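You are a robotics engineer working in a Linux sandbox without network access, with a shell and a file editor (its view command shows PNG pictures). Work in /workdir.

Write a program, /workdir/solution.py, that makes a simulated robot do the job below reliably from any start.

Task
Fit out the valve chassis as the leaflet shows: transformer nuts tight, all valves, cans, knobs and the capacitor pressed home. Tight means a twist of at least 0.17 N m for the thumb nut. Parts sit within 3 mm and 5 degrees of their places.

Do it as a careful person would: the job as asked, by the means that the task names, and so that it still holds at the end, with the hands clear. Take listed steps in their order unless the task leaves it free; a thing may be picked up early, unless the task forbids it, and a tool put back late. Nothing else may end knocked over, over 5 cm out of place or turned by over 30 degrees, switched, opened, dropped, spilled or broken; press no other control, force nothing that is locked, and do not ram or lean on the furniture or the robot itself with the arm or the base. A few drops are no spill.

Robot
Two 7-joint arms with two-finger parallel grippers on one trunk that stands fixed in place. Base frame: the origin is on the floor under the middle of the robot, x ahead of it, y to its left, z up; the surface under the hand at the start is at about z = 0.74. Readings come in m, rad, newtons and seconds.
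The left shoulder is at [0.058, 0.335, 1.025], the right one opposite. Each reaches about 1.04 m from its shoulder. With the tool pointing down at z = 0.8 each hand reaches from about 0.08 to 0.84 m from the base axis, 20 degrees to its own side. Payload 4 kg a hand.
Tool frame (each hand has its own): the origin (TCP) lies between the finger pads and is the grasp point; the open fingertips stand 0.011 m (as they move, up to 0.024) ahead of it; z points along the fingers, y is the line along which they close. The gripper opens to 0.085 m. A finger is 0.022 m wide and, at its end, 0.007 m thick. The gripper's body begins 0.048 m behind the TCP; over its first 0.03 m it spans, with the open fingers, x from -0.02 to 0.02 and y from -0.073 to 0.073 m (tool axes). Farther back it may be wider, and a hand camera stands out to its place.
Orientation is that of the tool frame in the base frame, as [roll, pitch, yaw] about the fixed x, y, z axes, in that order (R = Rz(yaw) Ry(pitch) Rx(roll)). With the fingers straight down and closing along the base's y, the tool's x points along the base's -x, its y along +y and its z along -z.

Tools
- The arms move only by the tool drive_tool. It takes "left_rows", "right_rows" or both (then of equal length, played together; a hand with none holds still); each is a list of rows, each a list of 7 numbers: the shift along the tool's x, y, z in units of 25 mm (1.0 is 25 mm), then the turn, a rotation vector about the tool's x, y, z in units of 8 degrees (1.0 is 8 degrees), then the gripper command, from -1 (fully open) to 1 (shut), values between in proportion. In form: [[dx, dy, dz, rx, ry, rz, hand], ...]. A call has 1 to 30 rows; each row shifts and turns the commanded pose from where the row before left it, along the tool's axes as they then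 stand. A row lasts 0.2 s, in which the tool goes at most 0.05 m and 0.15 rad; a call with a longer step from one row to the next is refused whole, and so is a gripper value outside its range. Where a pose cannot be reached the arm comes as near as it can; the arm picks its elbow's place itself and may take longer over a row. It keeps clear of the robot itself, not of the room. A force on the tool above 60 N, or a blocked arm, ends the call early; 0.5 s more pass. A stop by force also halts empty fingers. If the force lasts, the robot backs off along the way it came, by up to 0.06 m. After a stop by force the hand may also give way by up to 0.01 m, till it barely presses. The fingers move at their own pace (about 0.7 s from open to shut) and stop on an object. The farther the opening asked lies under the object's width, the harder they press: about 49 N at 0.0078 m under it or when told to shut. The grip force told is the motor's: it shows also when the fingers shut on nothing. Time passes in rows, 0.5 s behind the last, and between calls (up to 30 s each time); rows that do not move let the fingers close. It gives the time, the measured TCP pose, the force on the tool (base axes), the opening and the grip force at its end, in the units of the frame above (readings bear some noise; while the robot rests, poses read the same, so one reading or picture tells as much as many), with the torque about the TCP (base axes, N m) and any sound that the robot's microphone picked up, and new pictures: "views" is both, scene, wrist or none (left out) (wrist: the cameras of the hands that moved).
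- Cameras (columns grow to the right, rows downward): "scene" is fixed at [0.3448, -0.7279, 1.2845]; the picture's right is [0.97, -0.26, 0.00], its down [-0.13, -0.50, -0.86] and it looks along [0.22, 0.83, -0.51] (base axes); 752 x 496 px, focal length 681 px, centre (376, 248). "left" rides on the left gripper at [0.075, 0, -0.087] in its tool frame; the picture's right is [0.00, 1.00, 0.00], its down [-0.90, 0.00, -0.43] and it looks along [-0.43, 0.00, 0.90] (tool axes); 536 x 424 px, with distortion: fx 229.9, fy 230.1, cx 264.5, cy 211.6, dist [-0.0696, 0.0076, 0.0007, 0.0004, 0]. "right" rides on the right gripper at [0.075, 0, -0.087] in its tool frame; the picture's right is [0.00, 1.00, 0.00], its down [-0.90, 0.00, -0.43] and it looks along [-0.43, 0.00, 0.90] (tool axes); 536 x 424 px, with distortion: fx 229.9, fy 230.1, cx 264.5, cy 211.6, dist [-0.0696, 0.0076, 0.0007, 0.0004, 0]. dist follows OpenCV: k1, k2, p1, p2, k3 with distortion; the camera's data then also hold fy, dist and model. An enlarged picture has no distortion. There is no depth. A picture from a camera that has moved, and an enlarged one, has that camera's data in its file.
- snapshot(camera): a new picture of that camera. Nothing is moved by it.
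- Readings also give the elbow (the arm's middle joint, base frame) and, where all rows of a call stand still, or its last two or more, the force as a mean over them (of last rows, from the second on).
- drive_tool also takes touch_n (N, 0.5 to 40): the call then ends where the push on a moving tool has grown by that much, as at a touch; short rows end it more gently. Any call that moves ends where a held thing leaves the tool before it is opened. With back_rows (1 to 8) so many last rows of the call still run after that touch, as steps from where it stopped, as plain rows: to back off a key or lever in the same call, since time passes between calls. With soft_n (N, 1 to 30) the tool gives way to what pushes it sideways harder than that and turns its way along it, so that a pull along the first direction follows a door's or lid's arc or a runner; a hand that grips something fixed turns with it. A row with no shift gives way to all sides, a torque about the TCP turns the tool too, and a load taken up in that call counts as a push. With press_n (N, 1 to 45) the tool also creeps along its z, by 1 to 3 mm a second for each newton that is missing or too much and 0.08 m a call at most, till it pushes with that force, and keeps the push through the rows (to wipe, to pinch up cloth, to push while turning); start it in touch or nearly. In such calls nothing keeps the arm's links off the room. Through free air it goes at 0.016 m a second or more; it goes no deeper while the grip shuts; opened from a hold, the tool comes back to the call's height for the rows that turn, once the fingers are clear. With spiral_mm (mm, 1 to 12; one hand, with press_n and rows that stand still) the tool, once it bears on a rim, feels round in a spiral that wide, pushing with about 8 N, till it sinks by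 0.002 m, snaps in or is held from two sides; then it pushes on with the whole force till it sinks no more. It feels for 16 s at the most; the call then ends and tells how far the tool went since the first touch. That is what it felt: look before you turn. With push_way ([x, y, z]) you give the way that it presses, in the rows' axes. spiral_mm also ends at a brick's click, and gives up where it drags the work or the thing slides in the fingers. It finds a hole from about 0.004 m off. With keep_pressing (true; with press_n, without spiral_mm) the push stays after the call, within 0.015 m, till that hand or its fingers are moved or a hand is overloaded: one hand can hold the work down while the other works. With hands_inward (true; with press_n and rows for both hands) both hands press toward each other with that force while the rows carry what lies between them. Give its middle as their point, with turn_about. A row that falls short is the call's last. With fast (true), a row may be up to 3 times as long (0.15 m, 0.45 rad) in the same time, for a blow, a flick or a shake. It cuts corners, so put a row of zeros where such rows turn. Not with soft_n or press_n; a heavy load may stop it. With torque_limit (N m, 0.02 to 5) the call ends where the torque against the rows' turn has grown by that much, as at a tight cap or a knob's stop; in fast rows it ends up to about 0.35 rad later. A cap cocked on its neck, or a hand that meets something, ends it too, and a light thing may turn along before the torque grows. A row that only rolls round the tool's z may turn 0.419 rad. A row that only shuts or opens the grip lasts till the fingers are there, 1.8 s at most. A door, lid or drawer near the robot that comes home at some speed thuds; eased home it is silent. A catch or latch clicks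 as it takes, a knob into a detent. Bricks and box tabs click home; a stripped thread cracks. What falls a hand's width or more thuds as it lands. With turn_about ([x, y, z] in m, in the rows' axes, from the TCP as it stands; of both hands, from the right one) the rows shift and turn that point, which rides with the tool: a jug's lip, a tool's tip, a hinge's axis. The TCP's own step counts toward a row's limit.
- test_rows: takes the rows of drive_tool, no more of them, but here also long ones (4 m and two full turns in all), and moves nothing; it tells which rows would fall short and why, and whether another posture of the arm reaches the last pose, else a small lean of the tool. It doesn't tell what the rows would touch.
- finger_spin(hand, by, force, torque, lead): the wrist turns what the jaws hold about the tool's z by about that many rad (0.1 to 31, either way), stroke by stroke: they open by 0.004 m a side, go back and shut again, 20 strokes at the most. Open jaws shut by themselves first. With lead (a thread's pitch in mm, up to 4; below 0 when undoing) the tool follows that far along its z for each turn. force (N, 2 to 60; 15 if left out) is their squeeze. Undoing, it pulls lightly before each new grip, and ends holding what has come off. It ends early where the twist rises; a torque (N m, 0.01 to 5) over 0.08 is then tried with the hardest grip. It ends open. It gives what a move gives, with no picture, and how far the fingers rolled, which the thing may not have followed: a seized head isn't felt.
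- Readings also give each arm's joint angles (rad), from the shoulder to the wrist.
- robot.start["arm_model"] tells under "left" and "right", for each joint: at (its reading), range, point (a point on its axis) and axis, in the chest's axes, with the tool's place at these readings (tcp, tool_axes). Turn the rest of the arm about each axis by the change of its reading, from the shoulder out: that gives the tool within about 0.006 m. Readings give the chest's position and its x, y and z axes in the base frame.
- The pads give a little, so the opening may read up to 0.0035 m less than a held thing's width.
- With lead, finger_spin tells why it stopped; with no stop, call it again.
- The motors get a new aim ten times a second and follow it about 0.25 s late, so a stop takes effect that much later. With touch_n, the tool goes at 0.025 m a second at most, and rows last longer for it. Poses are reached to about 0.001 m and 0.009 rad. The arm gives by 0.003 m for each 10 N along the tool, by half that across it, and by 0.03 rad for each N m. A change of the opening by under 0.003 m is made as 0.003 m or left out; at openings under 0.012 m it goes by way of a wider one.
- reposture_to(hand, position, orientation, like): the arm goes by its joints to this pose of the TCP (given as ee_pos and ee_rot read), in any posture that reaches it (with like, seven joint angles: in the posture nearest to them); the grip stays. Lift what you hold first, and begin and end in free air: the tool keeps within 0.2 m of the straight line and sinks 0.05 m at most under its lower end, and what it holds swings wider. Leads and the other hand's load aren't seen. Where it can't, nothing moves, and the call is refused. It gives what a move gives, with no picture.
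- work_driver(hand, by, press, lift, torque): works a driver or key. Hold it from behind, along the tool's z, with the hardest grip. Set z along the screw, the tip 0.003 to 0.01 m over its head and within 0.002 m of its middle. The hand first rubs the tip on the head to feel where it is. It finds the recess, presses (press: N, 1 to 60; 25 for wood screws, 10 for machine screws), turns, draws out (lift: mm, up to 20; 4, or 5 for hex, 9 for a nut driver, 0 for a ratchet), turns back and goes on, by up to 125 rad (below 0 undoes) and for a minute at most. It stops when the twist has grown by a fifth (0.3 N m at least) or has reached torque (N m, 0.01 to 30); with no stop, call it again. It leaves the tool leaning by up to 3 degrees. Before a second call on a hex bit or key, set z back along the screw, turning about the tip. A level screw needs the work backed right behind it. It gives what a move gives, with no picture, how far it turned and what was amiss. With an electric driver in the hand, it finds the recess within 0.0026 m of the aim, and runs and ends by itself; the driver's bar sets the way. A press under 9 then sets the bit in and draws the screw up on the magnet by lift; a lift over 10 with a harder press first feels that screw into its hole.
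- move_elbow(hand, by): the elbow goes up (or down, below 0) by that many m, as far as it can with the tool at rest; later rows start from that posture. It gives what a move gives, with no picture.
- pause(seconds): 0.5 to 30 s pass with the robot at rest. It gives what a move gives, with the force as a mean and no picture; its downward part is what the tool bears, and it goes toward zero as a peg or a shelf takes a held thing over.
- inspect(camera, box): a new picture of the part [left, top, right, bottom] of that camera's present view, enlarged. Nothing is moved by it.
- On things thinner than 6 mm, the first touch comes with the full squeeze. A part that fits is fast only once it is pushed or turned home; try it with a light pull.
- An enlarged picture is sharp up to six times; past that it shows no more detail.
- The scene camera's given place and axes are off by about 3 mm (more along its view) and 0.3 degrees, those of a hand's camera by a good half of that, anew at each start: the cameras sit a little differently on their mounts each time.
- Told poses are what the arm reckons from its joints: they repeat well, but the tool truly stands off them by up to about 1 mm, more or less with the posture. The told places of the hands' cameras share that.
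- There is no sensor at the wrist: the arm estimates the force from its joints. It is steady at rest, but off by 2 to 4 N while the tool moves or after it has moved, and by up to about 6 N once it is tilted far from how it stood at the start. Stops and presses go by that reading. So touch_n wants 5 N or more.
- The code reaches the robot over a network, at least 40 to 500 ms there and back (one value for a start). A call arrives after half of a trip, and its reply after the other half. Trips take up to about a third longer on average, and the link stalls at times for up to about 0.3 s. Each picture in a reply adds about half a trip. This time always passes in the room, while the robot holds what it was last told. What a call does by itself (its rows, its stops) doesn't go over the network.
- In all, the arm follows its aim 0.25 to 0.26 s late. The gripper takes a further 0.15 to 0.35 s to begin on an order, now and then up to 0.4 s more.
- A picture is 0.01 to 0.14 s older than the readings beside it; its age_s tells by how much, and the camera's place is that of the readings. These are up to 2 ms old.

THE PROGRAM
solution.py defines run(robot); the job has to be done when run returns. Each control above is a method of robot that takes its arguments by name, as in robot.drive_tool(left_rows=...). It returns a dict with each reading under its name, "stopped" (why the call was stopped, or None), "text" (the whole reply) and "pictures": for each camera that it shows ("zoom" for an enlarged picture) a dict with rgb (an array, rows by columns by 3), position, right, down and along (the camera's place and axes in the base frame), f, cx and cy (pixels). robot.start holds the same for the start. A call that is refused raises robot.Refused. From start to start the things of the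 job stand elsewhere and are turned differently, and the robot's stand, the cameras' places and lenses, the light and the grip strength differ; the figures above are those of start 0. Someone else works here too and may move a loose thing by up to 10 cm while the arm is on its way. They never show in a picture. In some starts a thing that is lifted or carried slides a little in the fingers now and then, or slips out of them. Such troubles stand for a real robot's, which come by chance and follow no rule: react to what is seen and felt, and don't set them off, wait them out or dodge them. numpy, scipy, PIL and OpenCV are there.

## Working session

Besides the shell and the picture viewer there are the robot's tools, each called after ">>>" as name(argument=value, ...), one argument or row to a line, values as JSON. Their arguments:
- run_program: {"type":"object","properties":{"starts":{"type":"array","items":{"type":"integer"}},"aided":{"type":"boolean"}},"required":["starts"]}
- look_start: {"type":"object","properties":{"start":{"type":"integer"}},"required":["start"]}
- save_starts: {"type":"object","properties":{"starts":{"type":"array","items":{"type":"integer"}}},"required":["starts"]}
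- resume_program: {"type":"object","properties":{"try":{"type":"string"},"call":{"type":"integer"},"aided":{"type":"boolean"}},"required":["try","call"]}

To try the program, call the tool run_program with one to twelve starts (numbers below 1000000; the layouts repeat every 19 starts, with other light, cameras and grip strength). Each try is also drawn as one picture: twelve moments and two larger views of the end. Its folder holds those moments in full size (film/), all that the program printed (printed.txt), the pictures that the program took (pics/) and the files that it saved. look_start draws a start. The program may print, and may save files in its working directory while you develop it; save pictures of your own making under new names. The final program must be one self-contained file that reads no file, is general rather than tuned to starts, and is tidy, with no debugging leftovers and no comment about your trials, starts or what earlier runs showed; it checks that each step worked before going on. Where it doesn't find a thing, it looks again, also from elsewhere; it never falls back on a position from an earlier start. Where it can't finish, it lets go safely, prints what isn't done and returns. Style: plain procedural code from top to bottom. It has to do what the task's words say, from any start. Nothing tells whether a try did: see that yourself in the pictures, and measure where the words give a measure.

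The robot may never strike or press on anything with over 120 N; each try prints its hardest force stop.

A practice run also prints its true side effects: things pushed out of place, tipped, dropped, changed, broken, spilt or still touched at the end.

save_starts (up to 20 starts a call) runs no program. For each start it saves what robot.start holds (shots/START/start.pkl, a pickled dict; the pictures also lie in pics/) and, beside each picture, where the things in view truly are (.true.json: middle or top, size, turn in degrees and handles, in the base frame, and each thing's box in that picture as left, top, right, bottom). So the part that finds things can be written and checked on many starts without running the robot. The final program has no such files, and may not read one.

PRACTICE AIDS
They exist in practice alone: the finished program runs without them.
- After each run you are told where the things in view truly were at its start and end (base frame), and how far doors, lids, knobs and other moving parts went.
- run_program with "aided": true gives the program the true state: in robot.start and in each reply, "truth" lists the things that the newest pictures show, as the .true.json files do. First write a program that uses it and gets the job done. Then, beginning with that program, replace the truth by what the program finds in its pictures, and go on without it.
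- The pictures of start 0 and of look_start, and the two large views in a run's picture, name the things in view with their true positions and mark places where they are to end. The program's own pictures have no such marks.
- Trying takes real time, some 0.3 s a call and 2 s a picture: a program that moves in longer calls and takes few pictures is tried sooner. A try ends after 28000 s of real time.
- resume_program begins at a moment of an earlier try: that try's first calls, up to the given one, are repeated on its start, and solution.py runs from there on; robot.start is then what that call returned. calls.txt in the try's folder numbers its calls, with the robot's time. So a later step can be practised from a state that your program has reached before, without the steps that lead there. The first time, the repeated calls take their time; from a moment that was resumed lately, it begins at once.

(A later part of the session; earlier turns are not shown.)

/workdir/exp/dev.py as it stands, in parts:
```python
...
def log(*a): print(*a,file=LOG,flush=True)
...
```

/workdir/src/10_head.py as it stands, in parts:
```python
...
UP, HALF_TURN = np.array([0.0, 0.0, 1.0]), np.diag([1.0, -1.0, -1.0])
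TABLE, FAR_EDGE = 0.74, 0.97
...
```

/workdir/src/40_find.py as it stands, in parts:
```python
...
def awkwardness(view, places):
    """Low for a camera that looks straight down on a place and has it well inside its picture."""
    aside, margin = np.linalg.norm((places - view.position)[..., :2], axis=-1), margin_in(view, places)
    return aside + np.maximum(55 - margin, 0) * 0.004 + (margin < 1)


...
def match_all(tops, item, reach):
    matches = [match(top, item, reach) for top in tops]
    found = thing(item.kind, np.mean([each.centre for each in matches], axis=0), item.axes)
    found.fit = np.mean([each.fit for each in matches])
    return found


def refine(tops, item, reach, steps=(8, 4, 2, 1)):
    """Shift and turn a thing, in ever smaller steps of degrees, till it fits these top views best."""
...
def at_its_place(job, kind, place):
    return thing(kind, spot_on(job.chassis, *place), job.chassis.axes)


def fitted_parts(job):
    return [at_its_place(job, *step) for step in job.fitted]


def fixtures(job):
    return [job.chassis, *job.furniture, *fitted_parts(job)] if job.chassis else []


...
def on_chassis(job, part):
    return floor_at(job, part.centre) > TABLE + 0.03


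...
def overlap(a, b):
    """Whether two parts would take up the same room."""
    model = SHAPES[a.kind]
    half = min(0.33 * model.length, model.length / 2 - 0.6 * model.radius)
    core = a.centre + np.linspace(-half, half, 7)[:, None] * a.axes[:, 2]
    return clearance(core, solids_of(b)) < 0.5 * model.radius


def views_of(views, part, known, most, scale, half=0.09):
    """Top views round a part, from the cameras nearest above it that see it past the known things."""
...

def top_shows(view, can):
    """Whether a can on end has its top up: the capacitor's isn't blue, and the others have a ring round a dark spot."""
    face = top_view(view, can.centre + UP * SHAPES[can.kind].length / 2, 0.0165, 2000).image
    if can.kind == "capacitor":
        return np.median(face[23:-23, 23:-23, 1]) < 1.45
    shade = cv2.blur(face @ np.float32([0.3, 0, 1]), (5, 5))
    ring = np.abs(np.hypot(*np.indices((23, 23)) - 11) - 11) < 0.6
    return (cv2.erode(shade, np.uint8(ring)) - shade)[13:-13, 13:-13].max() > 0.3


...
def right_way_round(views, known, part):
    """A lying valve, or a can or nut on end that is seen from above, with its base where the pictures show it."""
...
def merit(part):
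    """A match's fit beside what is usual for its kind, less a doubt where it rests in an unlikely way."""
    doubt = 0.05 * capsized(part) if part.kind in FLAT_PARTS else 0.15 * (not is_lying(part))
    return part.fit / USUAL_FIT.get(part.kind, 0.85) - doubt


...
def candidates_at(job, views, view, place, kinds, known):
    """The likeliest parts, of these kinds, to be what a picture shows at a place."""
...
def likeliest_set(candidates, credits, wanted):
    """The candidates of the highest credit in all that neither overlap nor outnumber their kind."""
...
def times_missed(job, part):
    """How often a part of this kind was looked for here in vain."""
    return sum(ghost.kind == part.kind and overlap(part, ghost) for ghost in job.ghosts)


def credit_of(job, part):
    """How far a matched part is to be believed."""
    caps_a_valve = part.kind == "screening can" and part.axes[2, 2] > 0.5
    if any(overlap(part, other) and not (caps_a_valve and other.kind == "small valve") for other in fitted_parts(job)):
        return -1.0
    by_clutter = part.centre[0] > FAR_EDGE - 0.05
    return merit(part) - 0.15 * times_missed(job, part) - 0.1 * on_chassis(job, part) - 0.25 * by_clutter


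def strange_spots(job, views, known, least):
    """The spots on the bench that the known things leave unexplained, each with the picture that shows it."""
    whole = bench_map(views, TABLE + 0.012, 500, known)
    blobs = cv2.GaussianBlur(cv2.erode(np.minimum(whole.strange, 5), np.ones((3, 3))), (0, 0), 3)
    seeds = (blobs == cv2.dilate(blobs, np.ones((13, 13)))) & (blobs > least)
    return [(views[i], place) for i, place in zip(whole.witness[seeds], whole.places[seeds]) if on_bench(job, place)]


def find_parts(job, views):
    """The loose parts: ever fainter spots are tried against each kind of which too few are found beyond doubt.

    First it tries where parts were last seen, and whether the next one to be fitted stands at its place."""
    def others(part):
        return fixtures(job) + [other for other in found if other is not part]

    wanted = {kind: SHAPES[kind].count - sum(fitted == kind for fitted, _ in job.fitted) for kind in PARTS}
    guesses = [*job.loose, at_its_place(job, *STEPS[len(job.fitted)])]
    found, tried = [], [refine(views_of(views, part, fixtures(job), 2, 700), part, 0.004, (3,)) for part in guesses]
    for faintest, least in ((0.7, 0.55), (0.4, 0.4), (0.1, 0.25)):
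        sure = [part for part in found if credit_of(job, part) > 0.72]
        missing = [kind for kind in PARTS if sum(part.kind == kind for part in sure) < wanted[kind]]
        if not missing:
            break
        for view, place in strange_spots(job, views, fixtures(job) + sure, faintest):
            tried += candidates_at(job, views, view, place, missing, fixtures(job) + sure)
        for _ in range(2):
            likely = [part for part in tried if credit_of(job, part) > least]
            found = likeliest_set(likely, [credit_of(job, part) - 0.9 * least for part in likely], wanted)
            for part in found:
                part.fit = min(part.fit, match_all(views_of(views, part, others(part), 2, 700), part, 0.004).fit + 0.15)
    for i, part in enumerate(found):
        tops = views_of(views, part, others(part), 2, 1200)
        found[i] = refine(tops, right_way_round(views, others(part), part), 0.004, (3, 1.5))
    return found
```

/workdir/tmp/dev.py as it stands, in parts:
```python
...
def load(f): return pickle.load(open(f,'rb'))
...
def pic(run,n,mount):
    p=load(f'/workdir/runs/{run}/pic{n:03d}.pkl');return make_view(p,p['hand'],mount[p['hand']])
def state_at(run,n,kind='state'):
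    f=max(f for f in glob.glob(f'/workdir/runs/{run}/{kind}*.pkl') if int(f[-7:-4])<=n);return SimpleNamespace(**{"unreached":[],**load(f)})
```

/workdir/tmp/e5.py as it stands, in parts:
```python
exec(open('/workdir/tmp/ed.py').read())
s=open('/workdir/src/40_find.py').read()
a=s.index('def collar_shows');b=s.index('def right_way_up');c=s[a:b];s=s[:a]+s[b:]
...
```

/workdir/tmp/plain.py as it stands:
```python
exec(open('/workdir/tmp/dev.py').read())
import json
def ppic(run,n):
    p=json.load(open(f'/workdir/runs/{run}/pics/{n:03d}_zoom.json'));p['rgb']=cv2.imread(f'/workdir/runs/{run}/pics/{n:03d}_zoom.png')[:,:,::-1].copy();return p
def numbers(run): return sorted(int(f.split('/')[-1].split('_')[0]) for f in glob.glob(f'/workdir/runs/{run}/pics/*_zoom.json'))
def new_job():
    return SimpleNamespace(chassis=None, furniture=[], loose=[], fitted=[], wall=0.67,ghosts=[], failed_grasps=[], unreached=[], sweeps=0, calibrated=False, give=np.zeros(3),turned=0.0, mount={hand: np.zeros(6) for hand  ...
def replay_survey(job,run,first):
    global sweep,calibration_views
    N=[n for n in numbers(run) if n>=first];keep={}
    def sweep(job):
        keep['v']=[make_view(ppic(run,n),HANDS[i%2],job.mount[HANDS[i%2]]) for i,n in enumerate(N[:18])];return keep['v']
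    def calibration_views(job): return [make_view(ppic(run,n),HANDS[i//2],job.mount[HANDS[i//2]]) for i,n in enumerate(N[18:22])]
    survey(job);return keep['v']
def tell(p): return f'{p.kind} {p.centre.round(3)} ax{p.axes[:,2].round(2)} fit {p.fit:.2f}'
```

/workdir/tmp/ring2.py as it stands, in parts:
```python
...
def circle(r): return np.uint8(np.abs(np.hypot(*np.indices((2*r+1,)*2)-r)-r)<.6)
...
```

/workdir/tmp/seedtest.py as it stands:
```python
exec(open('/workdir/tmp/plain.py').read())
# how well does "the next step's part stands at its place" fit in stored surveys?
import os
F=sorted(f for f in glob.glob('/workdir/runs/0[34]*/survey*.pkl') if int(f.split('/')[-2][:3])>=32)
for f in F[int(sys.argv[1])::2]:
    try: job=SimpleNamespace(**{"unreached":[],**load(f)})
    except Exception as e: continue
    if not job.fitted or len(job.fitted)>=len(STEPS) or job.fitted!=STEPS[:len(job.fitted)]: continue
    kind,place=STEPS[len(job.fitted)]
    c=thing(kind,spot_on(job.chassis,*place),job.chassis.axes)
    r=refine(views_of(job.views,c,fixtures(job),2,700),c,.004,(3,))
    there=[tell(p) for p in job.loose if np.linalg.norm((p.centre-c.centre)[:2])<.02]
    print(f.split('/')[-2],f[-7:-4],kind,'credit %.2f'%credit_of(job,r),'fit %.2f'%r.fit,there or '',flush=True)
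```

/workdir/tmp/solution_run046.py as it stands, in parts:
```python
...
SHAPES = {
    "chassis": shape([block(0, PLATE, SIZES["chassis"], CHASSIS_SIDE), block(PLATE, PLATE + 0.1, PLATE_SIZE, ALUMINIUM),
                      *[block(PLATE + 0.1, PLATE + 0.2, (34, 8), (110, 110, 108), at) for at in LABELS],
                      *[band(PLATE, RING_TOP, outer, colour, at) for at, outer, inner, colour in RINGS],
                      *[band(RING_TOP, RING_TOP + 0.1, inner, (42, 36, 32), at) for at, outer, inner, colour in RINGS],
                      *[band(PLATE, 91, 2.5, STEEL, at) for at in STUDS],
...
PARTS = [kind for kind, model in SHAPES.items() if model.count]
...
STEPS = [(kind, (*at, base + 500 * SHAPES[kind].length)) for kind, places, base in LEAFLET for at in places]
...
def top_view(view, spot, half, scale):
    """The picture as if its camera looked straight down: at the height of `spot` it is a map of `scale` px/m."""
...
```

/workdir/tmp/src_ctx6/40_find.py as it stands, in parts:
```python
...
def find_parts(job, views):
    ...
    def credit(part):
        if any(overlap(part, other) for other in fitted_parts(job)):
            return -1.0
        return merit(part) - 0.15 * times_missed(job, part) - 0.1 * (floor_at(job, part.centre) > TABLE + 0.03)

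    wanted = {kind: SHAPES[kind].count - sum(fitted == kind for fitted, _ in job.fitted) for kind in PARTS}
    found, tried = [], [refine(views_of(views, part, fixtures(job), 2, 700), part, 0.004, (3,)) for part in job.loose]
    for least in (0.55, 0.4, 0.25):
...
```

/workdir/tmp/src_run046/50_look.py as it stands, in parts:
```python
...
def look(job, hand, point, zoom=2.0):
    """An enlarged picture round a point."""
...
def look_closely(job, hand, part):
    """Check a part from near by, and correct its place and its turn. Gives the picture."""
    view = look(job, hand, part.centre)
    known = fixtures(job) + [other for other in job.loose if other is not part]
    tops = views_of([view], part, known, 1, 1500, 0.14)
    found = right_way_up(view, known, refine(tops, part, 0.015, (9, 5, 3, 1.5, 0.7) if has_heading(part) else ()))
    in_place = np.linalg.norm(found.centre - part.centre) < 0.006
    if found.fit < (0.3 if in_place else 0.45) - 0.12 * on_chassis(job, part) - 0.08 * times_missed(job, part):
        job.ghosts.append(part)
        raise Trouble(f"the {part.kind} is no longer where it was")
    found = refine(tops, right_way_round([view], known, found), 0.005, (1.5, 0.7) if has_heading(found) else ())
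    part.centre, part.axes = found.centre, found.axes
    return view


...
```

View /workdir/tmp/m.png

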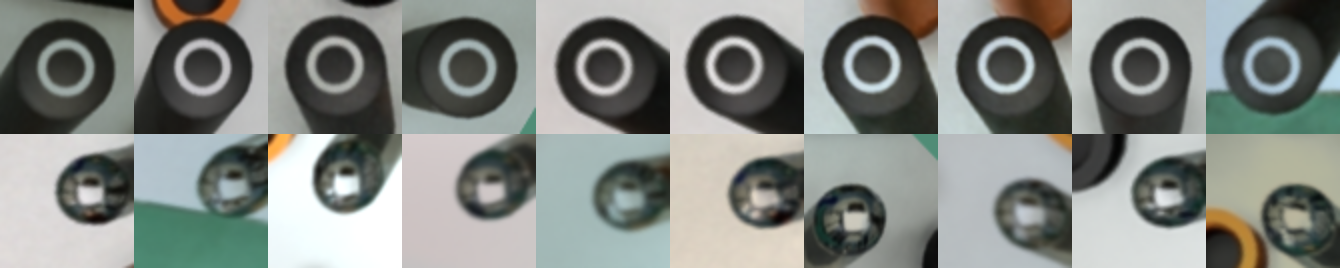

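```bash
cd /workdir && sed 's/J\[[^]]*\]//' runs/050_start433/log.txt | sed -n '/call 217/,/call 232/p' | cut -c1-200; echo; sed 's/J\[[^]]*\]//' runs/050_start426/log.txt | grep -B22 "does not come up" | cut -c1-200; echo; sed 's/J\[[^]]*\]//' runs/050_start429/log.txt | grep -B24 "does not snap" | cut -c1-200
```

```text
=== STEP 3 screening can call 217 real 522
218 448.2 pick>settle_grasp>travel drive 7  L [0.5901 0.0559 0.9079] F[0.1, -2.3, -0.8] w0.0404 g0.0  R [ 0.4404 -0.4597  0.9802] F[1.2, -0.9, -0.1] w0.0601 g0.0 J[-0.04  0.29  0.38  1.75 -0.12  1.12 
  before screening can [0.59   0.0565 0.8145] ax[0. 0. 1.] fit 0.54
219 pick>settle_grasp>look_closely>look PIC left
  after  screening can [0.5902 0.0568 0.8145] ax[0. 0. 1.] fit 0.54
220 450.2 pick drive 1  L [0.5908 0.0568 0.8789] F[-0.1, -2.8, -0.3] w0.0404 g0.1   
221 452.6 pick>feel_toward drive 8 {'touch_n': 10} L [0.5908 0.0561 0.8427] F[-0.6, -2.6, -1.1] w0.0404 g0.1   
222 454.1 pick>close_on>set_grip drive 1  L [0.5908 0.0562 0.843 ] F[-0.5, -2.7, -0.9] w0.0248 g47.3   
  picked left cost 2.2 way 0.0 aside False hold screening can [0.     0.     0.0285] ax[ 0.  0. -1.] fit -1.00 recv None
223 456.1 lift drive 6 {'touch_n': 9} L [0.5905 0.0563 0.8684] F[0.9, -2.6, -0.5] w0.0248 g47.3   
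224 457.9 approach>travel drive 5  L [0.5909 0.0563 0.9197] F[0.2, -1.7, 0.0] w0.0248 g47.8   
225 approach>look PIC left
226 459.2 approach drive 1  L [0.5913 0.0562 0.9196] F[-0.1, -1.9, -0.8] w0.0248 g47.9   
  home [0.5915 0.0561 0.8445] chassis [0.593  0.0964 0.74  ] -90.2
227 460.2 press_home>press_home>lower drive 1  L [0.5916 0.056  0.9102] F[1.5, -1.8, -0.8] w0.0248 g47.8   
228 463.9 press_home>press_home>lower drive 16 {'touch_n': 6} L [0.5912 0.0563 0.8483] F[-0.1, -2.4, -0.6] w0.0248 g48.0  STOP ommanded pose now lies on the row's line, as far along as the tool got {'
229 465.6 press_home>press_home>press>push drive 5 {'press_n': 31.68} L [0.5903 0.0568 0.8412] F[2.5, -2.9, 25.7] w0.0248 g47.4   {'heard': 'snap'}
230 467.0 press_home>press_home>press>push drive 3 {'press_n': 8} L [0.5904 0.0567 0.8412] F[1.3, -2.0, 10.0] w0.0248 g47.7   
231 468.8 press_home>press_home>release>let_go>set_grip drive 1  L [0.5905 0.0567 0.8412] F[-1.0, -1.9, 0.3] w0.0328 g0.0   
232 470.6 withdraw drive 5  L [0.59   0.057  0.9189] F[-0.3, -2.5, -0.6] w0.0328 g0.1   
=== STEP 4 coil can call 232 real 568

   tall valve [ 0.8    -0.2697  0.751 ] ax[-0.36 -0.93  0.  ] fit 0.74
   small valve [ 0.7512 -0.2999  0.7495] ax[0.26 0.97 0.  ] fit 0.74
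   small valve [0.5768 0.0373 0.7945] ax[0.92 0.38 0.  ] fit 0.52
=== STEP 3 small valve call 276 real 696
277 618.4 pick>settle_grasp>travel drive 13  L [0.4404 0.462  0.9798] F[-0.9, 0.1, -1.0] w0.0601 g0.0  R [0.5631 0.0307 0.8802] F[0.1, -0.5, 0.5] w0.0332 g0.1 J[ 0.7   0.87  0.19  1.04 -0.14  1.23 -0.
  before small valve [0.5768 0.0373 0.7945] ax[0.92 0.38 0.  ] fit 0.52
278 pick>settle_grasp>look_closely>look PIC right
  after  small valve [0.5853 0.0396 0.7945] ax[-0.85 -0.53 -0.  ] fit 0.52
279 622.2 pick>settle_grasp>travel drive 4  R [0.5925 0.0437 0.8764] F[-1.0, -0.2, -0.4] w0.0332 g0.0   
  before small valve [0.5853 0.0396 0.7945] ax[-0.85 -0.53 -0.  ] fit 0.52
280 pick>settle_grasp>look_closely>look PIC right
  after  small valve [0.5903 0.0415 0.7945] ax[-0.85 -0.52 -0.  ] fit 0.52
281 629.0 pick>settle_grasp>travel drive 15  L [0.5787 0.0349 0.8753] F[-0.6, -0.8, 0.4] w0.0329 g0.1  R [ 0.4401 -0.46    0.9794] F[0.0, 0.8, -0.3] w0.0332 g0.0 J[-0.04  0.3   0.39  1.75 -0.13  1.12 
  before small valve [0.5903 0.0415 0.7945] ax[-0.85 -0.52 -0.  ] fit 0.52
282 pick>settle_grasp>look_closely>look PIC left
  after  small valve [0.5883 0.0414 0.7945] ax[-0.8  -0.59 -0.  ] fit 0.52
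283 632.1 pick drive 1  L [0.5839 0.0381 0.8471] F[-1.6, -0.3, 0.2] w0.0329 g0.0   
284 634.8 pick>feel_toward drive 8 {'touch_n': 10} L [0.5914 0.0439 0.8121] F[-1.6, -0.2, 0.4] w0.0329 g0.1   
285 636.7 pick>close_on>set_grip drive 1  L [0.5918 0.0434 0.8122] F[0.2, -1.1, 0.4] w0.0195 g45.6   
  picked left cost 14.5 way 1.3 aside True hold small valve [-0.0082 -0.      0.0168] ax[-0.97 -0.   -0.26] fit -1.00 recv None
286 638.3 lift drive 6 {'touch_n': 9} L [0.59   0.0445 0.8124] F[-4.8, 0.5, 2.0] w0.0192 g45.5  STOP ommanded pose now lies on the row's line, as far along as the tool got {'stopped in row 3 (left han
287 639.5 lift drive 1  L [0.5899 0.0445 0.8124] F[-6.3, 2.8, 1.3] w0.0195 g45.9   
!!! TROUBLE the small valve does not come up

   small valve [ 0.7531 -0.1981  0.7495] ax[ 1.   -0.05  0.  ] fit 0.64
   small valve [ 0.4831 -0.2889  0.7495] ax[-0.78 -0.63  0.  ] fit 0.74
   screening can [ 0.7398 -0.3796  0.753 ] ax[-0.71  0.71  0.  ] fit 0.73
   tall valve [ 0.7301 -0.3269  0.751 ] ax[-0.76 -0.65  0.  ] fit 0.75
=== STEP 0 capacitor call 86 real 197
87 174.4 pick>settle_grasp>travel drive 17  L [0.44   0.4802 0.9789] F[-0.6, 2.3, -0.8] w0.06 g0.0  R [0.4336 0.1865 0.9159] F[0.1, 1.6, 2.1] w0.0452 g0.0 J[ 0.96  0.9   0.06  0.87 -0.05  1.37 -1.09] 
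  before capacitor [0.4338 0.188  0.82  ] ax[0. 0. 1.] fit 0.72
88 pick>settle_grasp>look_closely>look PIC right
  after  capacitor [0.4342 0.1897 0.82  ] ax[0. 0. 1.] fit 0.72
89 176.2 pick drive 1  R [0.4337 0.1888 0.8859] F[-0.1, -0.7, 2.3] w0.0452 g0.0   
90 178.9 pick>feel_toward drive 7 {'touch_n': 10} R [0.4336 0.19   0.8513] F[-0.8, 0.3, 1.4] w0.0452 g0.0   
91 180.3 pick>close_on>set_grip drive 1  R [0.4337 0.1892 0.8515] F[-0.9, -0.9, 1.7] w0.0308 g61.7   
  picked right cost 2.1 way 0.0 aside False hold capacitor [0.     0.     0.0312] ax[ 0.  0. -1.] fit -1.00 recv None
92 181.6 lift drive 6 {'touch_n': 9} R [0.4327 0.1881 0.8514] F[-2.5, -2.9, 1.8] w0.0308 g61.5  STOP ommanded pose now lies on the row's line, as far along as the tool got {'stopped in row 3 (right ha
93 182.4 lift drive 1  R [0.4329 0.1886 0.8515] F[-4.7, -6.4, 1.6] w0.0308 g62.2   
94 185.0 finish_in_place>press_harder>press>push drive 10 {'press_n': 41.05200000000001} R [0.4321 0.1873 0.8441] F[0.5, -3.5, 39.7] w0.0313 g61.9   
95 186.2 finish_in_place>press_harder>press>push drive 3 {'press_n': 8} R [0.4323 0.1875 0.8437] F[-1.4, -5.4, 14.5] w0.0308 g61.4   
96 187.8 finish_in_place>press_harder>release>let_go>set_grip drive 1  R [0.4323 0.1876 0.844 ] F[1.0, 0.1, 2.0] w0.0393 g0.1   
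97 189.4 finish_in_place>press_harder>withdraw drive 4  R [0.4334 0.1868 0.8951] F[0.9, -0.7, -0.2] w0.0393 g0.0   
98 190.8 finish_in_place>press_harder>set_grip drive 1  R [0.4334 0.1868 0.895 ] F[0.9, -0.7, -0.2] w0.0 g46.1   
99 191.6 finish_in_place>press_harder>lower drive 1  R [0.4335 0.1896 0.8904] F[0.3, -0.7, 1.4] w0.0 g45.7   
100 193.3 finish_in_place>press_harder>lower drive 6 {'touch_n': 6} R [0.434  0.1897 0.8761] F[-2.0, -0.3, 1.5] w0.0 g51.8  STOP ommanded pose now lies on the row's line, as far along as the tool got 
101 197.5 finish_in_place>press_harder>press>push drive 15 {'press_n': 45} R [0.4338 0.1886 0.8765] F[-0.8, -0.3, 0.9] w0.0 g45.3  STOP hand): the arm was blocked; the commanded pose is now the measur
102 198.7 finish_in_place>press_harder>press>push drive 3 {'press_n': 8} R [0.4337 0.1885 0.8764] F[0.2, 0.2, 7.7] w0.0 g52.1   {'stops so far': 1}
!!! TROUBLE the capacitor does not snap in
--
225 426.8 pick>feel_toward drive 7 {'touch_n': 10} R [ 0.6826 -0.1751  0.7656] F[-0.2, 0.3, 0.4] w0.0328 g0.1   {'stops so far': 1}
226 428.3 pick>close_on>set_grip drive 1  R [ 0.6826 -0.175   0.766 ] F[-0.2, 0.4, 0.7] w0.0184 g62.0   {'stops so far': 1}
  picked right cost 5.4 way 0.7 aside False hold small valve [ 0.0085 -0.      0.0164] ax[1. 0. 0.] fit -1.00 recv small valve [-0.      0.      0.0309] ax[ 0.  0. -1.] fit -1.00
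227 430.1 lift drive 6 {'touch_n': 9} R [ 0.6825 -0.1753  0.7913] F[-0.5, 0.6, 0.6] w0.0184 g61.4   {'stops so far': 1}
228 434.9 hand_over>travel drive 15  R [ 0.6107 -0.2167  0.8254] F[3.5, -1.0, 0.7] w0.0184 g61.6   {'stops so far': 1}
229 439.3 hand_over>travel drive 19  L [ 0.6107 -0.1364  0.8829] F[-1.8, 0.7, -1.5] w0.0473 g0.0   {'stops so far': 1}
230 442.3 hand_over>feel_toward drive 12 {'touch_n': 10} L [ 0.6104 -0.1782  0.8411] F[-0.3, 1.2, -0.4] w0.0473 g0.0   {'stops so far': 1}
231 443.7 hand_over>close_on>set_grip drive 1  L [ 0.6103 -0.1775  0.8409] F[-0.5, 2.7, -1.0] w0.0189 g61.8   {'stops so far': 1}
232 445.0 hand_over>let_go>set_grip drive 1  R [ 0.6106 -0.2168  0.8255] F[3.7, -1.5, 0.8] w0.0384 g0.0   {'stops so far': 1}
233 446.1 hand_over drive 2  R [ 0.6099 -0.2592  0.8679] F[0.6, 1.2, 1.1] w0.0384 g0.1   {'stops so far': 1}
--- INJECTED doubted
234 448.1 approach>travel>raise_elbow move_ 0 {'by': 0.0440425952634933} R [ 0.6096 -0.2594  0.8675] F[0.1, 1.3, 2.6] w0.0384 g0.1   {'stops so far': 1}
235 451.5 approach>travel drive 13  L [0.509  0.1491 0.9479] F[0.1, 0.0, 1.1] w0.0189 g61.8  R [ 0.4395 -0.4601  0.9804] F[-1.8, -0.2, 0.7] w0.0384 g0.0 J[ 0.1   0.31  0.56  1.75 -0.18  1.13  0.52]  {
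236 approach>look PIC left
237 452.5 approach drive 1  L [0.5085 0.1499 0.9482] F[-0.3, 0.0, 1.0] w0.0189 g61.8   {'stops so far': 1}
  home [0.5088 0.1496 0.843 ] chassis [0.5282 0.1143 0.74  ] -64.31
238 453.5 press_home>press_home>lower drive 2  L [0.5087 0.15   0.8602] F[-0.6, 0.9, 1.8] w0.0189 g61.5   {'stops so far': 1}
239 455.1 press_home>press_home>lower drive 7 {'touch_n': 6} L [0.5086 0.1495 0.8495] F[0.1, 1.0, 2.1] w0.0189 g62.2  STOP ommanded pose now lies on the row's line, as far along as the tool got {'stop
240 456.7 press_home>press_home>press>push drive 5 {'press_n': 41.05200000000001} L [0.5078 0.1498 0.8471] F[-1.0, 1.3, 37.3] w0.0189 g61.7   {'stops so far': 1}
241 457.9 press_home>press_home>press>push drive 3 {'press_n': 8} L [0.5085 0.1496 0.8471] F[0.2, 1.4, 9.9] w0.0189 g61.6   {'stops so far': 1}
242 460.5 press_home>press_home>press_harder>press>push drive 10 {'press_n': 40.656000000000006} L [0.5076 0.1499 0.8402] F[1.5, -0.2, 40.2] w0.0184 g62.0   {'stops so far': 1}
243 461.6 press_home>press_home>press_harder>press>push drive 3 {'press_n': 8} L [0.5085 0.1497 0.8402] F[2.7, -1.0, 9.0] w0.0184 g61.7   {'stops so far': 1}
244 465.2 press_home>press_home>press_harder>press>push drive 15 {'press_n': 45} L [0.5085 0.15   0.8344] F[-0.3, 0.5, 45.3] w0.0184 g62.1   {'stops so far': 1}
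245 466.5 press_home>press_home>press_harder>press>push drive 3 {'press_n': 8} L [0.509  0.1498 0.8344] F[4.8, -1.6, 8.2] w0.0184 g61.3   {'stops so far': 1}
!!! TROUBLE the small valve does not snap in
--
   coil can [0.5258 0.1127 0.813 ] ax[0. 0. 1.] fit 0.83
   screening can [0.731  0.0283 0.753 ] ax[-0.98  0.21  0.  ] fit 0.69
   screening can [ 0.8297 -0.1643  0.753 ] ax[0.67 0.74 0.  ] fit 0.74
   small valve [ 0.7531 -0.1988  0.7495] ax[ 1.   -0.05  0.  ] fit 0.71
=== STEP 4 coil can call 349 real 805
350 662.1 pick>settle_grasp>travel drive 7  L [0.5274 0.1129 0.9136] F[1.2, -0.7, 0.5] w0.0328 g0.1  R [ 0.4399 -0.4601  0.9801] F[0.6, 1.2, 2.2] w0.0604 g0.0 J[ 0.    0.3   0.44  1.75 -0.14  1.12  0.
  before coil can [0.5258 0.1127 0.813 ] ax[0. 0. 1.] fit 0.83
351 pick>settle_grasp>look_closely>look PIC left
  after  coil can [0.5256 0.1139 0.813 ] ax[0. 0. 1.] fit 0.83
352 664.6 pick drive 1  L [0.5262 0.1143 0.883 ] F[-0.1, 0.5, 2.1] w0.0328 g0.0   {'stops so far': 1}
353 666.6 pick>feel_toward drive 7 {'touch_n': 10} L [0.5263 0.1141 0.8482] F[-0.6, -0.5, 0.2] w0.0328 g0.1   {'stops so far': 1}
354 668.0 pick>close_on>set_grip drive 1  L [0.5259 0.1137 0.8483] F[-0.9, -1.4, 0.9] w0.0257 g62.0   {'stops so far': 1}
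  picked left cost 4.3 way 2.0 aside False hold coil can [0.     0.     0.0358] ax[ 0.  0. -1.] fit -1.00 recv None
355 669.2 lift drive 6 {'touch_n': 9} L [0.5259 0.1137 0.8483] F[-0.9, -0.8, 0.2] w0.0257 g62.5  STOP ommanded pose now lies on the row's line, as far along as the tool got {'stops so far': 1, 'stoppe
356 670.0 lift drive 1  L [0.5259 0.1136 0.8483] F[-2.0, -1.6, 0.7] w0.0257 g61.7   {'stops so far': 1}
357 672.6 finish_in_place>press_harder>press>push drive 10 {'press_n': 40.722} L [0.5252 0.1141 0.8398] F[1.6, -2.6, 38.1] w0.0257 g61.4   {'stops so far': 1}
358 673.8 finish_in_place>press_harder>press>push drive 3 {'press_n': 8} L [0.5256 0.1139 0.8398] F[1.9, -3.0, 10.1] w0.0257 g61.7   {'stops so far': 1}
359 675.4 finish_in_place>press_harder>release>let_go>set_grip drive 1  L [0.5256 0.114  0.8399] F[1.0, -0.1, 0.5] w0.034 g0.0   {'stops so far': 1}
360 676.6 finish_in_place>press_harder>withdraw drive 3  L [0.525  0.1145 0.8848] F[1.0, 1.7, 1.7] w0.034 g0.0   {'stops so far': 1}
361 678.0 finish_in_place>press_harder>set_grip drive 1  L [0.5251 0.1145 0.8848] F[0.8, 1.7, 1.9] w0.0 g48.0   {'stops so far': 1}
362 678.8 finish_in_place>press_harder>lower drive 1  L [0.5254 0.1139 0.8797] F[0.3, 2.2, 1.5] w0.0 g49.0   {'stops so far': 1}
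363 680.5 finish_in_place>press_harder>lower drive 6 {'touch_n': 6} L [0.5259 0.1137 0.8671] F[0.5, 1.5, 2.1] w0.0 g51.9  STOP ommanded pose now lies on the row's line, as far along as the tool got {'
364 684.1 finish_in_place>press_harder>press>push drive 15 {'press_n': 45} L [0.5251 0.1139 0.8662] F[-0.3, 1.8, 48.2] w0.0 g51.1   {'stops so far': 1}
365 685.3 finish_in_place>press_harder>press>push drive 3 {'press_n': 8} L [0.5256 0.1138 0.8667] F[-0.7, 1.4, 14.6] w0.0 g51.8   {'stops so far': 1}
!!! TROUBLE the coil can does not snap in
--
   tall valve [ 0.7387 -0.1138  0.751 ] ax[-0.1  -0.99  0.  ] fit 0.77
   screening can [ 0.8297 -0.1638  0.753 ] ax[0.67 0.74 0.  ] fit 0.77
   small valve [ 0.7531 -0.1983  0.7495] ax[ 1.   -0.03  0.  ] fit 0.72
   small valve [ 0.4833 -0.2882  0.7495] ax[-0.78 -0.63  0.  ] fit 0.77
=== STEP 5 knob call 408 real 928
409 760.5 pick>settle_grasp>travel drive 13  L [0.4401 0.5403 0.9788] F[1.3, 0.1, 0.6] w0.06 g0.1  R [0.4868 0.0688 0.8822] F[-2.2, 2.5, 2.2] w0.0399 g0.0 J[ 0.86  0.79  0.22  1.22 -0.17  1.15 -0.46] 
  before knob [0.4851 0.0699 0.799 ] ax[0. 0. 1.] fit 0.66
410 pick>settle_grasp>look_closely>look PIC right
  after  knob [0.4852 0.0725 0.799 ] ax[0. 0. 1.] fit 0.66
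411 763.4 pick drive 1  R [0.4853 0.0725 0.8523] F[-0.5, 0.2, 1.6] w0.0405 g0.1   {'stops so far': 1}
412 765.4 pick>feel_toward drive 7 {'touch_n': 10} R [0.485  0.0725 0.8176] F[-2.3, 1.8, 3.1] w0.0399 g0.0   {'stops so far': 1}
413 766.8 pick>close_on>set_grip drive 1  R [0.4856 0.0712 0.8177] F[-2.3, -0.8, 3.3] w0.0257 g61.8   {'stops so far': 1}
  picked right cost 3.2 way 1.0 aside False hold knob [0.    0.    0.019] ax[ 0.  0. -1.] fit -1.00 recv None
414 768.1 lift drive 6 {'touch_n': 9} R [0.4844 0.0715 0.8175] F[-2.7, -0.2, 2.5] w0.0257 g61.4  STOP ommanded pose now lies on the row's line, as far along as the tool got {'stops so far': 1, 'stoppe
415 768.9 lift drive 1  R [0.4845 0.0715 0.8175] F[-5.7, -2.8, 2.4] w0.0257 g62.0   {'stops so far': 1}
416 771.5 finish_in_place>press_harder>press>push drive 10 {'press_n': 40.92} R [0.4848 0.0713 0.8105] F[-3.0, -2.3, 40.9] w0.0257 g61.6   {'stops so far': 1}
417 772.7 finish_in_place>press_harder>press>push drive 3 {'press_n': 8} R [0.4849 0.0714 0.8105] F[-3.0, -2.2, 13.7] w0.0257 g61.9   {'stops so far': 1}
418 774.8 finish_in_place>press_harder>release>let_go>set_grip drive 1  R [0.4849 0.0716 0.8106] F[-1.3, 1.1, 1.7] w0.0337 g0.1   {'stops so far': 1}
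419 776.0 finish_in_place>press_harder>withdraw drive 3  R [0.4838 0.0707 0.8506] F[-1.7, 2.4, 0.8] w0.0337 g0.1   {'stops so far': 1}
420 777.4 finish_in_place>press_harder>set_grip drive 1  R [0.4839 0.0709 0.8508] F[-1.7, 2.3, 0.8] w0.0 g49.8   {'stops so far': 1}
421 778.1 finish_in_place>press_harder>lower drive 1  R [0.4852 0.0724 0.8461] F[-2.3, 0.2, 2.4] w0.0 g49.8   {'stops so far': 1}
422 780.0 finish_in_place>press_harder>lower drive 6 {'touch_n': 6} R [0.4852 0.0721 0.8315] F[-1.9, 0.0, 2.8] w0.0 g51.8  STOP ommanded pose now lies on the row's line, as far along as the tool got {
423 783.5 finish_in_place>press_harder>press>push drive 15 {'press_n': 45} R [0.4844 0.0713 0.8314] F[-2.7, -1.7, 49.2] w0.0 g51.8   {'stops so far': 1}
424 784.7 finish_in_place>press_harder>press>push drive 3 {'press_n': 8} R [0.4849 0.0718 0.8313] F[-2.8, -1.0, 16.6] w0.0 g51.9   {'stops so far': 1}
!!! TROUBLE the knob does not snap in
```

```bash
cd /workdir && sed -e 's#runs/0\[34\]\*/survey#runs/050*/survey#' -e "s/if not job.fitted or len.*continue/cfg=json.load(open('\/workdir\/exp\/cfg.json'))[f.split('start')[1][:3]];steps=[STEPS[i] for i in cfg['steps']]/" -e 's/kind,place=STEPS\[/kind,place=steps[/' tmp/seedtest.py > tmp/seedtest2.py; export OMP_NUM_THREADS=1; (python3 tmp/seedtest2.py 0 > tmp/a.txt 2>&1 & python3 tmp/seedtest2.py 1 > tmp/b.txt 2>&1; wait); sort tmp/a.txt tmp/b.txt | grep -v screening | cut -c1-170; sed 's/J\[[^]]*\]//' runs/050_start426/log.txt | grep -A9 "INJECTED" | sed -n '34,44p' | cut -c1-200
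```

```text
050_start424 037 transformer credit -0.10 fit -0.00 
050_start424 078 transformer credit 0.94 fit 0.89 ['transformer [0.41  0.055 0.804] ax[0. 0. 1.] fit 0.88']
050_start424 132 nut credit -1.00 fit 0.94 ['nut [0.411 0.028 0.83 ] ax[0. 0. 1.] fit 0.94']
050_start426 036 capacitor credit -0.08 fit 0.15 
050_start426 085 capacitor credit 0.55 fit 0.68 ['capacitor [0.537 0.108 0.82 ] ax[0. 0. 1.] fit 0.71']
050_start426 154 large valve credit 0.61 fit 0.63 ['large valve [0.643 0.037 0.836] ax[0. 0. 1.] fit 0.59']
050_start426 215 tall valve credit 0.77 fit 0.76 ['tall valve [ 0.643 -0.021  0.828] ax[0. 0. 1.] fit 0.73']
050_start426 276 small valve credit 0.61 fit 0.62 ['small valve [0.577 0.037 0.794] ax[0.92 0.38 0.  ] fit 0.52']
050_start426 316 small valve credit 0.48 fit 0.53 ['small valve [0.586 0.041 0.816] ax[0. 0. 1.] fit 0.49']
050_start426 378 coil can credit 0.71 fit 0.81 ['coil can [ 0.587 -0.     0.815] ax[0. 0. 1.] fit 0.81']
050_start426 434 knob credit 0.92 fit 0.87 ['knob [ 0.531 -0.02   0.799] ax[0. 0. 1.] fit 0.83']
050_start428 037 large valve credit -0.07 fit 0.13 
050_start429 036 capacitor credit -0.09 fit 0.14 
050_start429 086 capacitor credit 0.58 fit 0.71 ['capacitor [0.434 0.188 0.82 ] ax[0. 0. 1.] fit 0.72']
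050_start429 150 large valve credit 0.55 fit 0.58 ['large valve [0.559 0.171 0.832] ax[0. 0. 1.] fit 0.53']
050_start429 210 tall valve credit 0.65 fit 0.66 ['tall valve [0.585 0.119 0.824] ax[0. 0. 1.] fit 0.66']
050_start429 277 small valve credit -0.14 fit 0.08 
050_start429 349 coil can credit 0.69 fit 0.80 ['coil can [0.526 0.113 0.813] ax[0. 0. 1.] fit 0.83']
050_start429 408 knob credit 0.66 fit 0.65 ['knob [0.485 0.07  0.799] ax[0. 0. 1.] fit 0.66']
050_start430 036 transformer credit -0.09 fit 0.01 
050_start430 094 nut credit -1.00 fit 0.91 ['nut [0.68  0.137 0.83 ] ax[0. 0. 1.] fit 0.90']
050_start433 036 small valve credit -0.23 fit 0.01 
050_start433 281 coil can credit 0.77 fit 0.86 ['coil can [0.591 0.097 0.815] ax[0. 0. 1.] fit 0.86']
050_start433 344 coil can credit 0.60 fit 0.73 ['coil can [0.588 0.017 0.813] ax[0. 0. 1.] fit 0.79']
--- INJECTED unpressed
246 545.2 press_home>lower drive 2  L [0.5878 0.0397 0.8577] F[-0.8, 0.8, 1.4] w0.018 g45.9   
247 547.5 press_home>lower drive 7 {'touch_n': 6} L [0.5874 0.0409 0.8422] F[-0.4, 0.2, 2.2] w0.018 g46.1  STOP ommanded pose now lies on the row's line, as far along as the tool got {'stopped in row 
248 549.1 press_home>let_go>set_grip drive 1  L [0.587  0.0406 0.8415] F[-0.5, -0.2, -0.4] w0.026 g0.0   
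!!! TROUBLE test
249 551.2 withdraw drive 6  L [0.5868 0.0405 0.9435] F[0.2, -0.6, -0.5] w0.026 g0.0   
250 555.0 survey>sweep>travel drive 10  L [0.4306 0.4772 1.0095] F[-1.4, -0.8, 0.9] w0.0601 g0.0  R [ 0.4318 -0.1256  1.01  ] F[-0.2, 1.2, 0.1] w0.0601 g0.0 J[ 0.57  0.31  0.08  1.61 -0.02  1.23  0.03
251 survey>sweep>look PIC left
252 survey>sweep>look PIC right
253 559.0 survey>sweep>travel drive 5  L [0.628  0.4823 1.0106] F[-0.8, 0.3, -1.2] w0.0601 g0.0  R [ 0.6288 -0.1206  1.0115] F[-0.9, -0.2, -0.5] w0.0601 g0.0 J[ 0.41  0.76  0.16  0.84 -0.11  1.55  0.0
--
```

```bash
cd /workdir && python3 - <<'EOF'
p='src/40_find.py'
s=open(p).read()
def rep(old,new):
    global s
    assert s.count(old)==1,old
    s=s.replace(old,new)
rep('''def top_shows(view, can):
    """Whether a can on end has its top up: the capacitor's isn't blue, and the others have a ring round a dark spot."""
    face = top_view(view, can.centre + UP * SHAPES[can.kind].length / 2, 0.0165, 2000).image
    if can.kind == "capacitor":
        return np.median(face[23:-23, 23:-23, 1]) < 1.45
    shade = cv2.blur(face @ np.float32([0.3, 0, 1]), (5, 5))
    ring = np.abs(np.hypot(*np.indices((23, 23)) - 11) - 11) < 0.6
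    return (cv2.erode(shade, np.uint8(ring)) - shade)[13:-13, 13:-13].max() > 0.3
''','''def circle(radius):
    return np.uint8(np.abs(np.hypot(*np.indices((2 * radius + 1,) * 2) - radius) - radius) < 0.6)


def upper_face(view, can):
    """The upper end of a standing can as if seen from straight above, and its shades."""
    face = top_view(view, can.centre + UP * SHAPES[can.kind].length / 2, 0.0165, 2000).image
    return face, cv2.blur(face @ np.float32([0.3, 0, 1]), (5, 5))


def top_shows(view, can):
    """Whether a can on end has its top up: the capacitor's isn't blue, and the others have a ring round a dark spot."""
    face, shade = upper_face(view, can)
    if can.kind == "capacitor":
        return np.median(face[23:-23, 23:-23, 1]) < 1.45
    return (cv2.erode(shade, circle(11)) - shade)[13:-13, 13:-13].max() > 0.3


def caps_its_valve(job, views, part):
    """Whether a screening can stands over the valve that is next to get one: a pale ring on dark ground shows there."""
    if part.kind != "screening can" or not stands_where_due(job, part):
        return False
    shade = upper_face(min(views, key=lambda view: awkwardness(view, part.centre + 0.03 * UP)), part)[1]
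    ground = np.maximum(shade, cv2.dilate(shade, circle(20)))
    return (cv2.erode(shade, circle(11)) - ground)[13:-13, 13:-13].max() > 0.12
''')
rep('''def fixtures(job):
''','''def next_due(job):
    """The part that is to be fitted next, as it will stand."""
    return at_its_place(job, *STEPS[len(job.fitted)])


def stands_where_due(job, part):
    due = next_due(job)
    return part.kind == due.kind and part.axes[2, 2] > 0.5 and np.linalg.norm(part.centre - due.centre) < 0.006


def fixtures(job):
''')
rep('''    caps_a_valve = part.kind == "screening can" and part.axes[2, 2] > 0.5
    if any(overlap(part, other) and not (caps_a_valve and other.kind == "small valve") for other in fitted_parts(job)):
        return -1.0
    by_clutter = part.centre[0] > FAR_EDGE - 0.05
    return merit(part) - 0.15 * times_missed(job, part) - 0.1 * on_chassis(job, part) - 0.25 * by_clutter
''','''    if any(overlap(part, other) for other in fitted_parts(job)):
        return -1.0
    by_clutter = part.centre[0] > FAR_EDGE - 0.05
    doubt = 0.15 * times_missed(job, part) + 0.1 * on_chassis(job, part) + 0.25 * by_clutter
    return merit(part) - doubt + 0.15 * stands_where_due(job, part)
''')
i=s.index('def find_parts(job, views):')
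s=s[:i]+'''def find_parts(job, views):
    """The loose parts: ever fainter spots are tried against each kind of which too few are found beyond doubt.

    First it tries where parts were last seen, and whether the next one to be fitted was left at its place."""
    def others(part):
        return known + [other for other in found if other is not part]

    due = next_due(job)
    capping = [due] if caps_its_valve(job, views, due) else []
    known = fixtures(job) + capping
    wanted = {kind: SHAPES[kind].count - sum(item.kind == kind for item in known) for kind in PARTS}
    found, tried = [], [refine(views_of(views, part, known, 2, 700), part, 0.004, (3,)) for part in [*job.loose, due]]
    for faintest, least in ((0.7, 0.55), (0.4, 0.4), (0.1, 0.25)):
        sure = [part for part in found if credit_of(job, part) > 0.72]
        missing = [kind for kind in PARTS if sum(part.kind == kind for part in sure) < wanted[kind]]
        if not missing:
            break
        for view, place in strange_spots(job, views, known + sure, faintest):
            tried += candidates_at(job, views, view, place, missing, known + sure)
        for _ in range(2):
            likely = [part for part in tried if credit_of(job, part) > least]
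            found = likeliest_set(likely, [credit_of(job, part) - 0.9 * least for part in likely], wanted)
            for part in found:
                part.fit = min(part.fit, match_all(views_of(views, part, others(part), 2, 700), part, 0.004).fit + 0.15)
    for i, part in enumerate(found):
        tops = views_of(views, part, others(part), 2, 1200)
        found[i] = refine(tops, right_way_round(views, others(part), part), 0.004, (3, 1.5))
    return capping + found
'''
open(p,'w').write(s)
p='src/50_look.py'
s=open(p).read()
rep('''    view = look(job, hand, part.centre)
    known = fixtures(job) + [other for other in job.loose if other is not part]
''','''    view = look(job, hand, part.centre)
    if caps_its_valve(job, [view], part):
        return view
    known = fixtures(job) + [other for other in job.loose if other is not part]
''')
open(p,'w').write(s)
EOF
cat > tmp/resurvey2.py <<'EOF'
exec(open('/workdir/tmp/plain.py').read())
ALL=list(STEPS);cfg=json.load(open('/workdir/exp/cfg.json'))
for f in sorted(glob.glob('/workdir/runs/050*/survey*.pkl'))[int(sys.argv[1])::2]:
    job=SimpleNamespace(**load(f));STEPS=[ALL[i] for i in cfg[f.split('start')[1][:3]]['steps']]
    if int(f[-7:-4])<40: continue
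    old=job.loose;job.loose=[p for p in old if not on_chassis(job,p)];new=find_parts(job,job.views)
    same=lambda a,b:a.kind==b.kind and np.linalg.norm(a.centre-b.centre)<.007 and abs(a.axes[:,2]@b.axes[:,2])>.9
    print(f.split('/')[-2][4:],f[-7:-4],'ON',[tell(p) for p in new if on_chassis(job,p)],'LOST',[tell(p) for p in old if not any(same(p,q) for q in new)],'NEW',[tell(p) for p in new if not any(same(p,q) for q in old) and not on_chassis(job,p)],flush=True)
# close looks at capped valves
import re
if sys.argv[1]=='0':
  for r in sorted(glob.glob('/workdir/runs/050*')):
    L=open(r+'/log.txt').read().split('\n');STEPS=[ALL[i] for i in cfg[r.split('start')[1][:3]]['steps']]
    for a,b in zip(L,L[1:]):
        if a.startswith('  before screening can') and re.search(r' 0\.81\d* *\]',a):
            n=int(b.split()[0]);job=state_at(r.split('/')[-1],n);print('close',r[-3:],n,caps_its_valve(job,[pic(r.split('/')[-1],n,job.mount)],next_due(job)))
EOF
export OMP_NUM_THREADS=1; (python3 tmp/resurvey2.py 0 > tmp/a.txt 2>&1 & python3 tmp/resurvey2.py 1 > tmp/b.txt 2>&1; wait); sort tmp/a.txt tmp/b.txt | cut -c1-260
```

```text
close 424 301 True
close 424 303 True
close 424 340 True
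close 424 342 False
close 424 737 True
close 424 739 False
close 428 171 True
close 428 356 True
close 428 492 True
close 428 547 True
close 430 258 True
close 433 122 True
close 433 152 True
close 433 219 True
start424 078 ON ['transformer [0.41  0.055 0.804] ax[0. 0. 1.] fit 0.88'] LOST [] NEW []
start424 132 ON ['nut [0.411 0.028 0.83 ] ax[0. 0. 1.] fit 0.94'] LOST [] NEW []
start424 216 ON ['screening can [0.478 0.022 0.816] ax[0. 0. 1.] fit -1.00'] LOST ['screening can [0.681 0.032 0.753] ax[0.08 1.   0.  ] fit 0.29'] NEW []
start424 299 ON ['screening can [0.478 0.022 0.816] ax[0. 0. 1.] fit -1.00'] LOST [] NEW []
start424 338 ON ['screening can [0.479 0.022 0.816] ax[0. 0. 1.] fit -1.00'] LOST [] NEW []
start424 369 ON ['screening can [0.478 0.022 0.816] ax[0. 0. 1.] fit -1.00'] LOST ['screening can [0.681 0.035 0.753] ax[0.05 1.   0.  ] fit 0.30'] NEW []
start424 442 ON ['screening can [0.478 0.022 0.816] ax[0. 0. 1.] fit -1.00'] LOST ['screening can [0.631 0.11  0.753] ax[ 1.   -0.03  0.  ] fit 0.32'] NEW []
start424 515 ON ['screening can [0.479 0.022 0.816] ax[0. 0. 1.] fit -1.00'] LOST ['screening can [ 0.683 -0.011  0.753] ax[0.05 1.   0.  ] fit 0.26'] NEW []
start424 589 ON ['screening can [0.478 0.022 0.816] ax[0. 0. 1.] fit -1.00'] LOST ['screening can [0.68  0.037 0.753] ax[0. 1. 0.] fit 0.30'] NEW []
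start424 662 ON ['screening can [0.478 0.023 0.816] ax[0. 0. 1.] fit -1.00'] LOST ['screening can [0.632 0.11  0.753] ax[ 1.   -0.03  0.  ] fit 0.31'] NEW []
start424 735 ON ['screening can [0.479 0.022 0.816] ax[0. 0. 1.] fit -1.00'] LOST [] NEW []
start424 780 ON [] LOST [] NEW []
start426 085 ON ['capacitor [0.537 0.108 0.82 ] ax[0. 0. 1.] fit 0.71'] LOST [] NEW []
start426 154 ON ['large valve [0.643 0.037 0.836] ax[0. 0. 1.] fit 0.59'] LOST [] NEW []
start426 215 ON ['tall valve [ 0.643 -0.021  0.828] ax[0. 0. 1.] fit 0.73'] LOST [] NEW []
start426 276 ON ['small valve [0.584 0.04  0.813] ax[0. 0. 1.] fit 0.60'] LOST ['small valve [0.577 0.037 0.794] ax[0.92 0.38 0.  ] fit 0.52'] NEW []
start426 316 ON ['small valve [0.586 0.041 0.816] ax[0. 0. 1.] fit 0.49'] LOST [] NEW []
start426 378 ON ['coil can [ 0.587 -0.     0.815] ax[0. 0. 1.] fit 0.81'] LOST [] NEW []
start426 434 ON ['knob [ 0.531 -0.02   0.799] ax[0. 0. 1.] fit 0.83'] LOST [] NEW []
start428 169 ON ['screening can [0.443 0.087 0.816] ax[0. 0. 1.] fit -1.00'] LOST [] NEW []
start428 199 ON ['screening can [0.443 0.087 0.816] ax[0. 0. 1.] fit -1.00'] LOST ['screening can [0.673 0.552 0.753] ax[1. 0. 0.] fit 0.30'] NEW []
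start428 281 ON ['screening can [0.443 0.087 0.816] ax[0. 0. 1.] fit -1.00'] LOST ['screening can [0.672 0.553 0.753] ax[1. 0. 0.] fit 0.29'] NEW []
start428 354 ON ['screening can [0.443 0.087 0.816] ax[0. 0. 1.] fit -1.00'] LOST [] NEW []
start428 409 ON ['screening can [0.495 0.148 0.816] ax[0. 0. 1.] fit -1.00'] LOST ['screening can [0.675 0.552 0.753] ax[ 1. -0.  0.] fit 0.30'] NEW []
start428 490 ON ['screening can [0.495 0.148 0.816] ax[0. 0. 1.] fit -1.00'] LOST [] NEW []
start428 545 ON ['screening can [0.547 0.208 0.816] ax[0. 0. 1.] fit -1.00'] LOST [] NEW []
start429 086 ON ['capacitor [0.434 0.188 0.82 ] ax[0. 0. 1.] fit 0.72'] LOST [] NEW []
start429 150 ON ['large valve [0.559 0.171 0.832] ax[0. 0. 1.] fit 0.53'] LOST [] NEW []
start429 210 ON ['tall valve [0.585 0.119 0.824] ax[0. 0. 1.] fit 0.66'] LOST [] NEW []
start429 277 ON [] LOST [] NEW []
start429 349 ON ['coil can [0.527 0.113 0.815] ax[0. 0. 1.] fit 0.81'] LOST [] NEW []
start429 408 ON ['knob [0.485 0.07  0.799] ax[0. 0. 1.] fit 0.66'] LOST [] NEW []
start430 094 ON ['nut [0.68  0.137 0.83 ] ax[0. 0. 1.] fit 0.90'] LOST [] NEW []
start430 173 ON ['screening can [0.612 0.137 0.816] ax[0. 0. 1.] fit -1.00'] LOST ['screening can [0.405 0.156 0.753] ax[-0.05  1.    0.  ] fit 0.34'] NEW []
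start430 256 ON ['screening can [0.612 0.137 0.816] ax[0. 0. 1.] fit -1.00'] LOST [] NEW []
start433 120 ON ['screening can [0.591 0.137 0.816] ax[0. 0. 1.] fit -1.00'] LOST ['screening can [0.61  0.126 0.814] ax[ 0.  0. -1.] fit 0.57'] NEW []
start433 150 ON ['screening can [0.591 0.137 0.816] ax[0. 0. 1.] fit -1.00'] LOST [] NEW []
start433 217 ON ['screening can [0.59  0.056 0.816] ax[0. 0. 1.] fit -1.00'] LOST [] NEW []
start433 281 ON ['coil can [0.591 0.097 0.815] ax[0. 0. 1.] fit 0.86'] LOST [] NEW []
start433 344 ON ['coil can [0.588 0.017 0.815] ax[0. 0. 1.] fit 0.78'] LOST [] NEW []
```

```bash
cd /workdir && python3 - <<'EOF'
import json
json.dump({"428":{"fitted":11},
"424":{"steps":[8,9,11,12],"doubted":["screening can"]},
"426":{"steps":[8,9,11,12],"unpressed":["screening can","small valve"]},
"433":{"steps":[8,10,11,13],"unpressed":["screening can"]},
"430":{"steps":[0,9,8,12,11],"unpressed":["screening can"]},
"434":{"steps":[4,8,10,11,13],"doubted":["screening can"]}},open('exp/cfg.json','w'))
EOF
./build.sh src/90_run.py exp/dev.py
```

```text
(no output)
```

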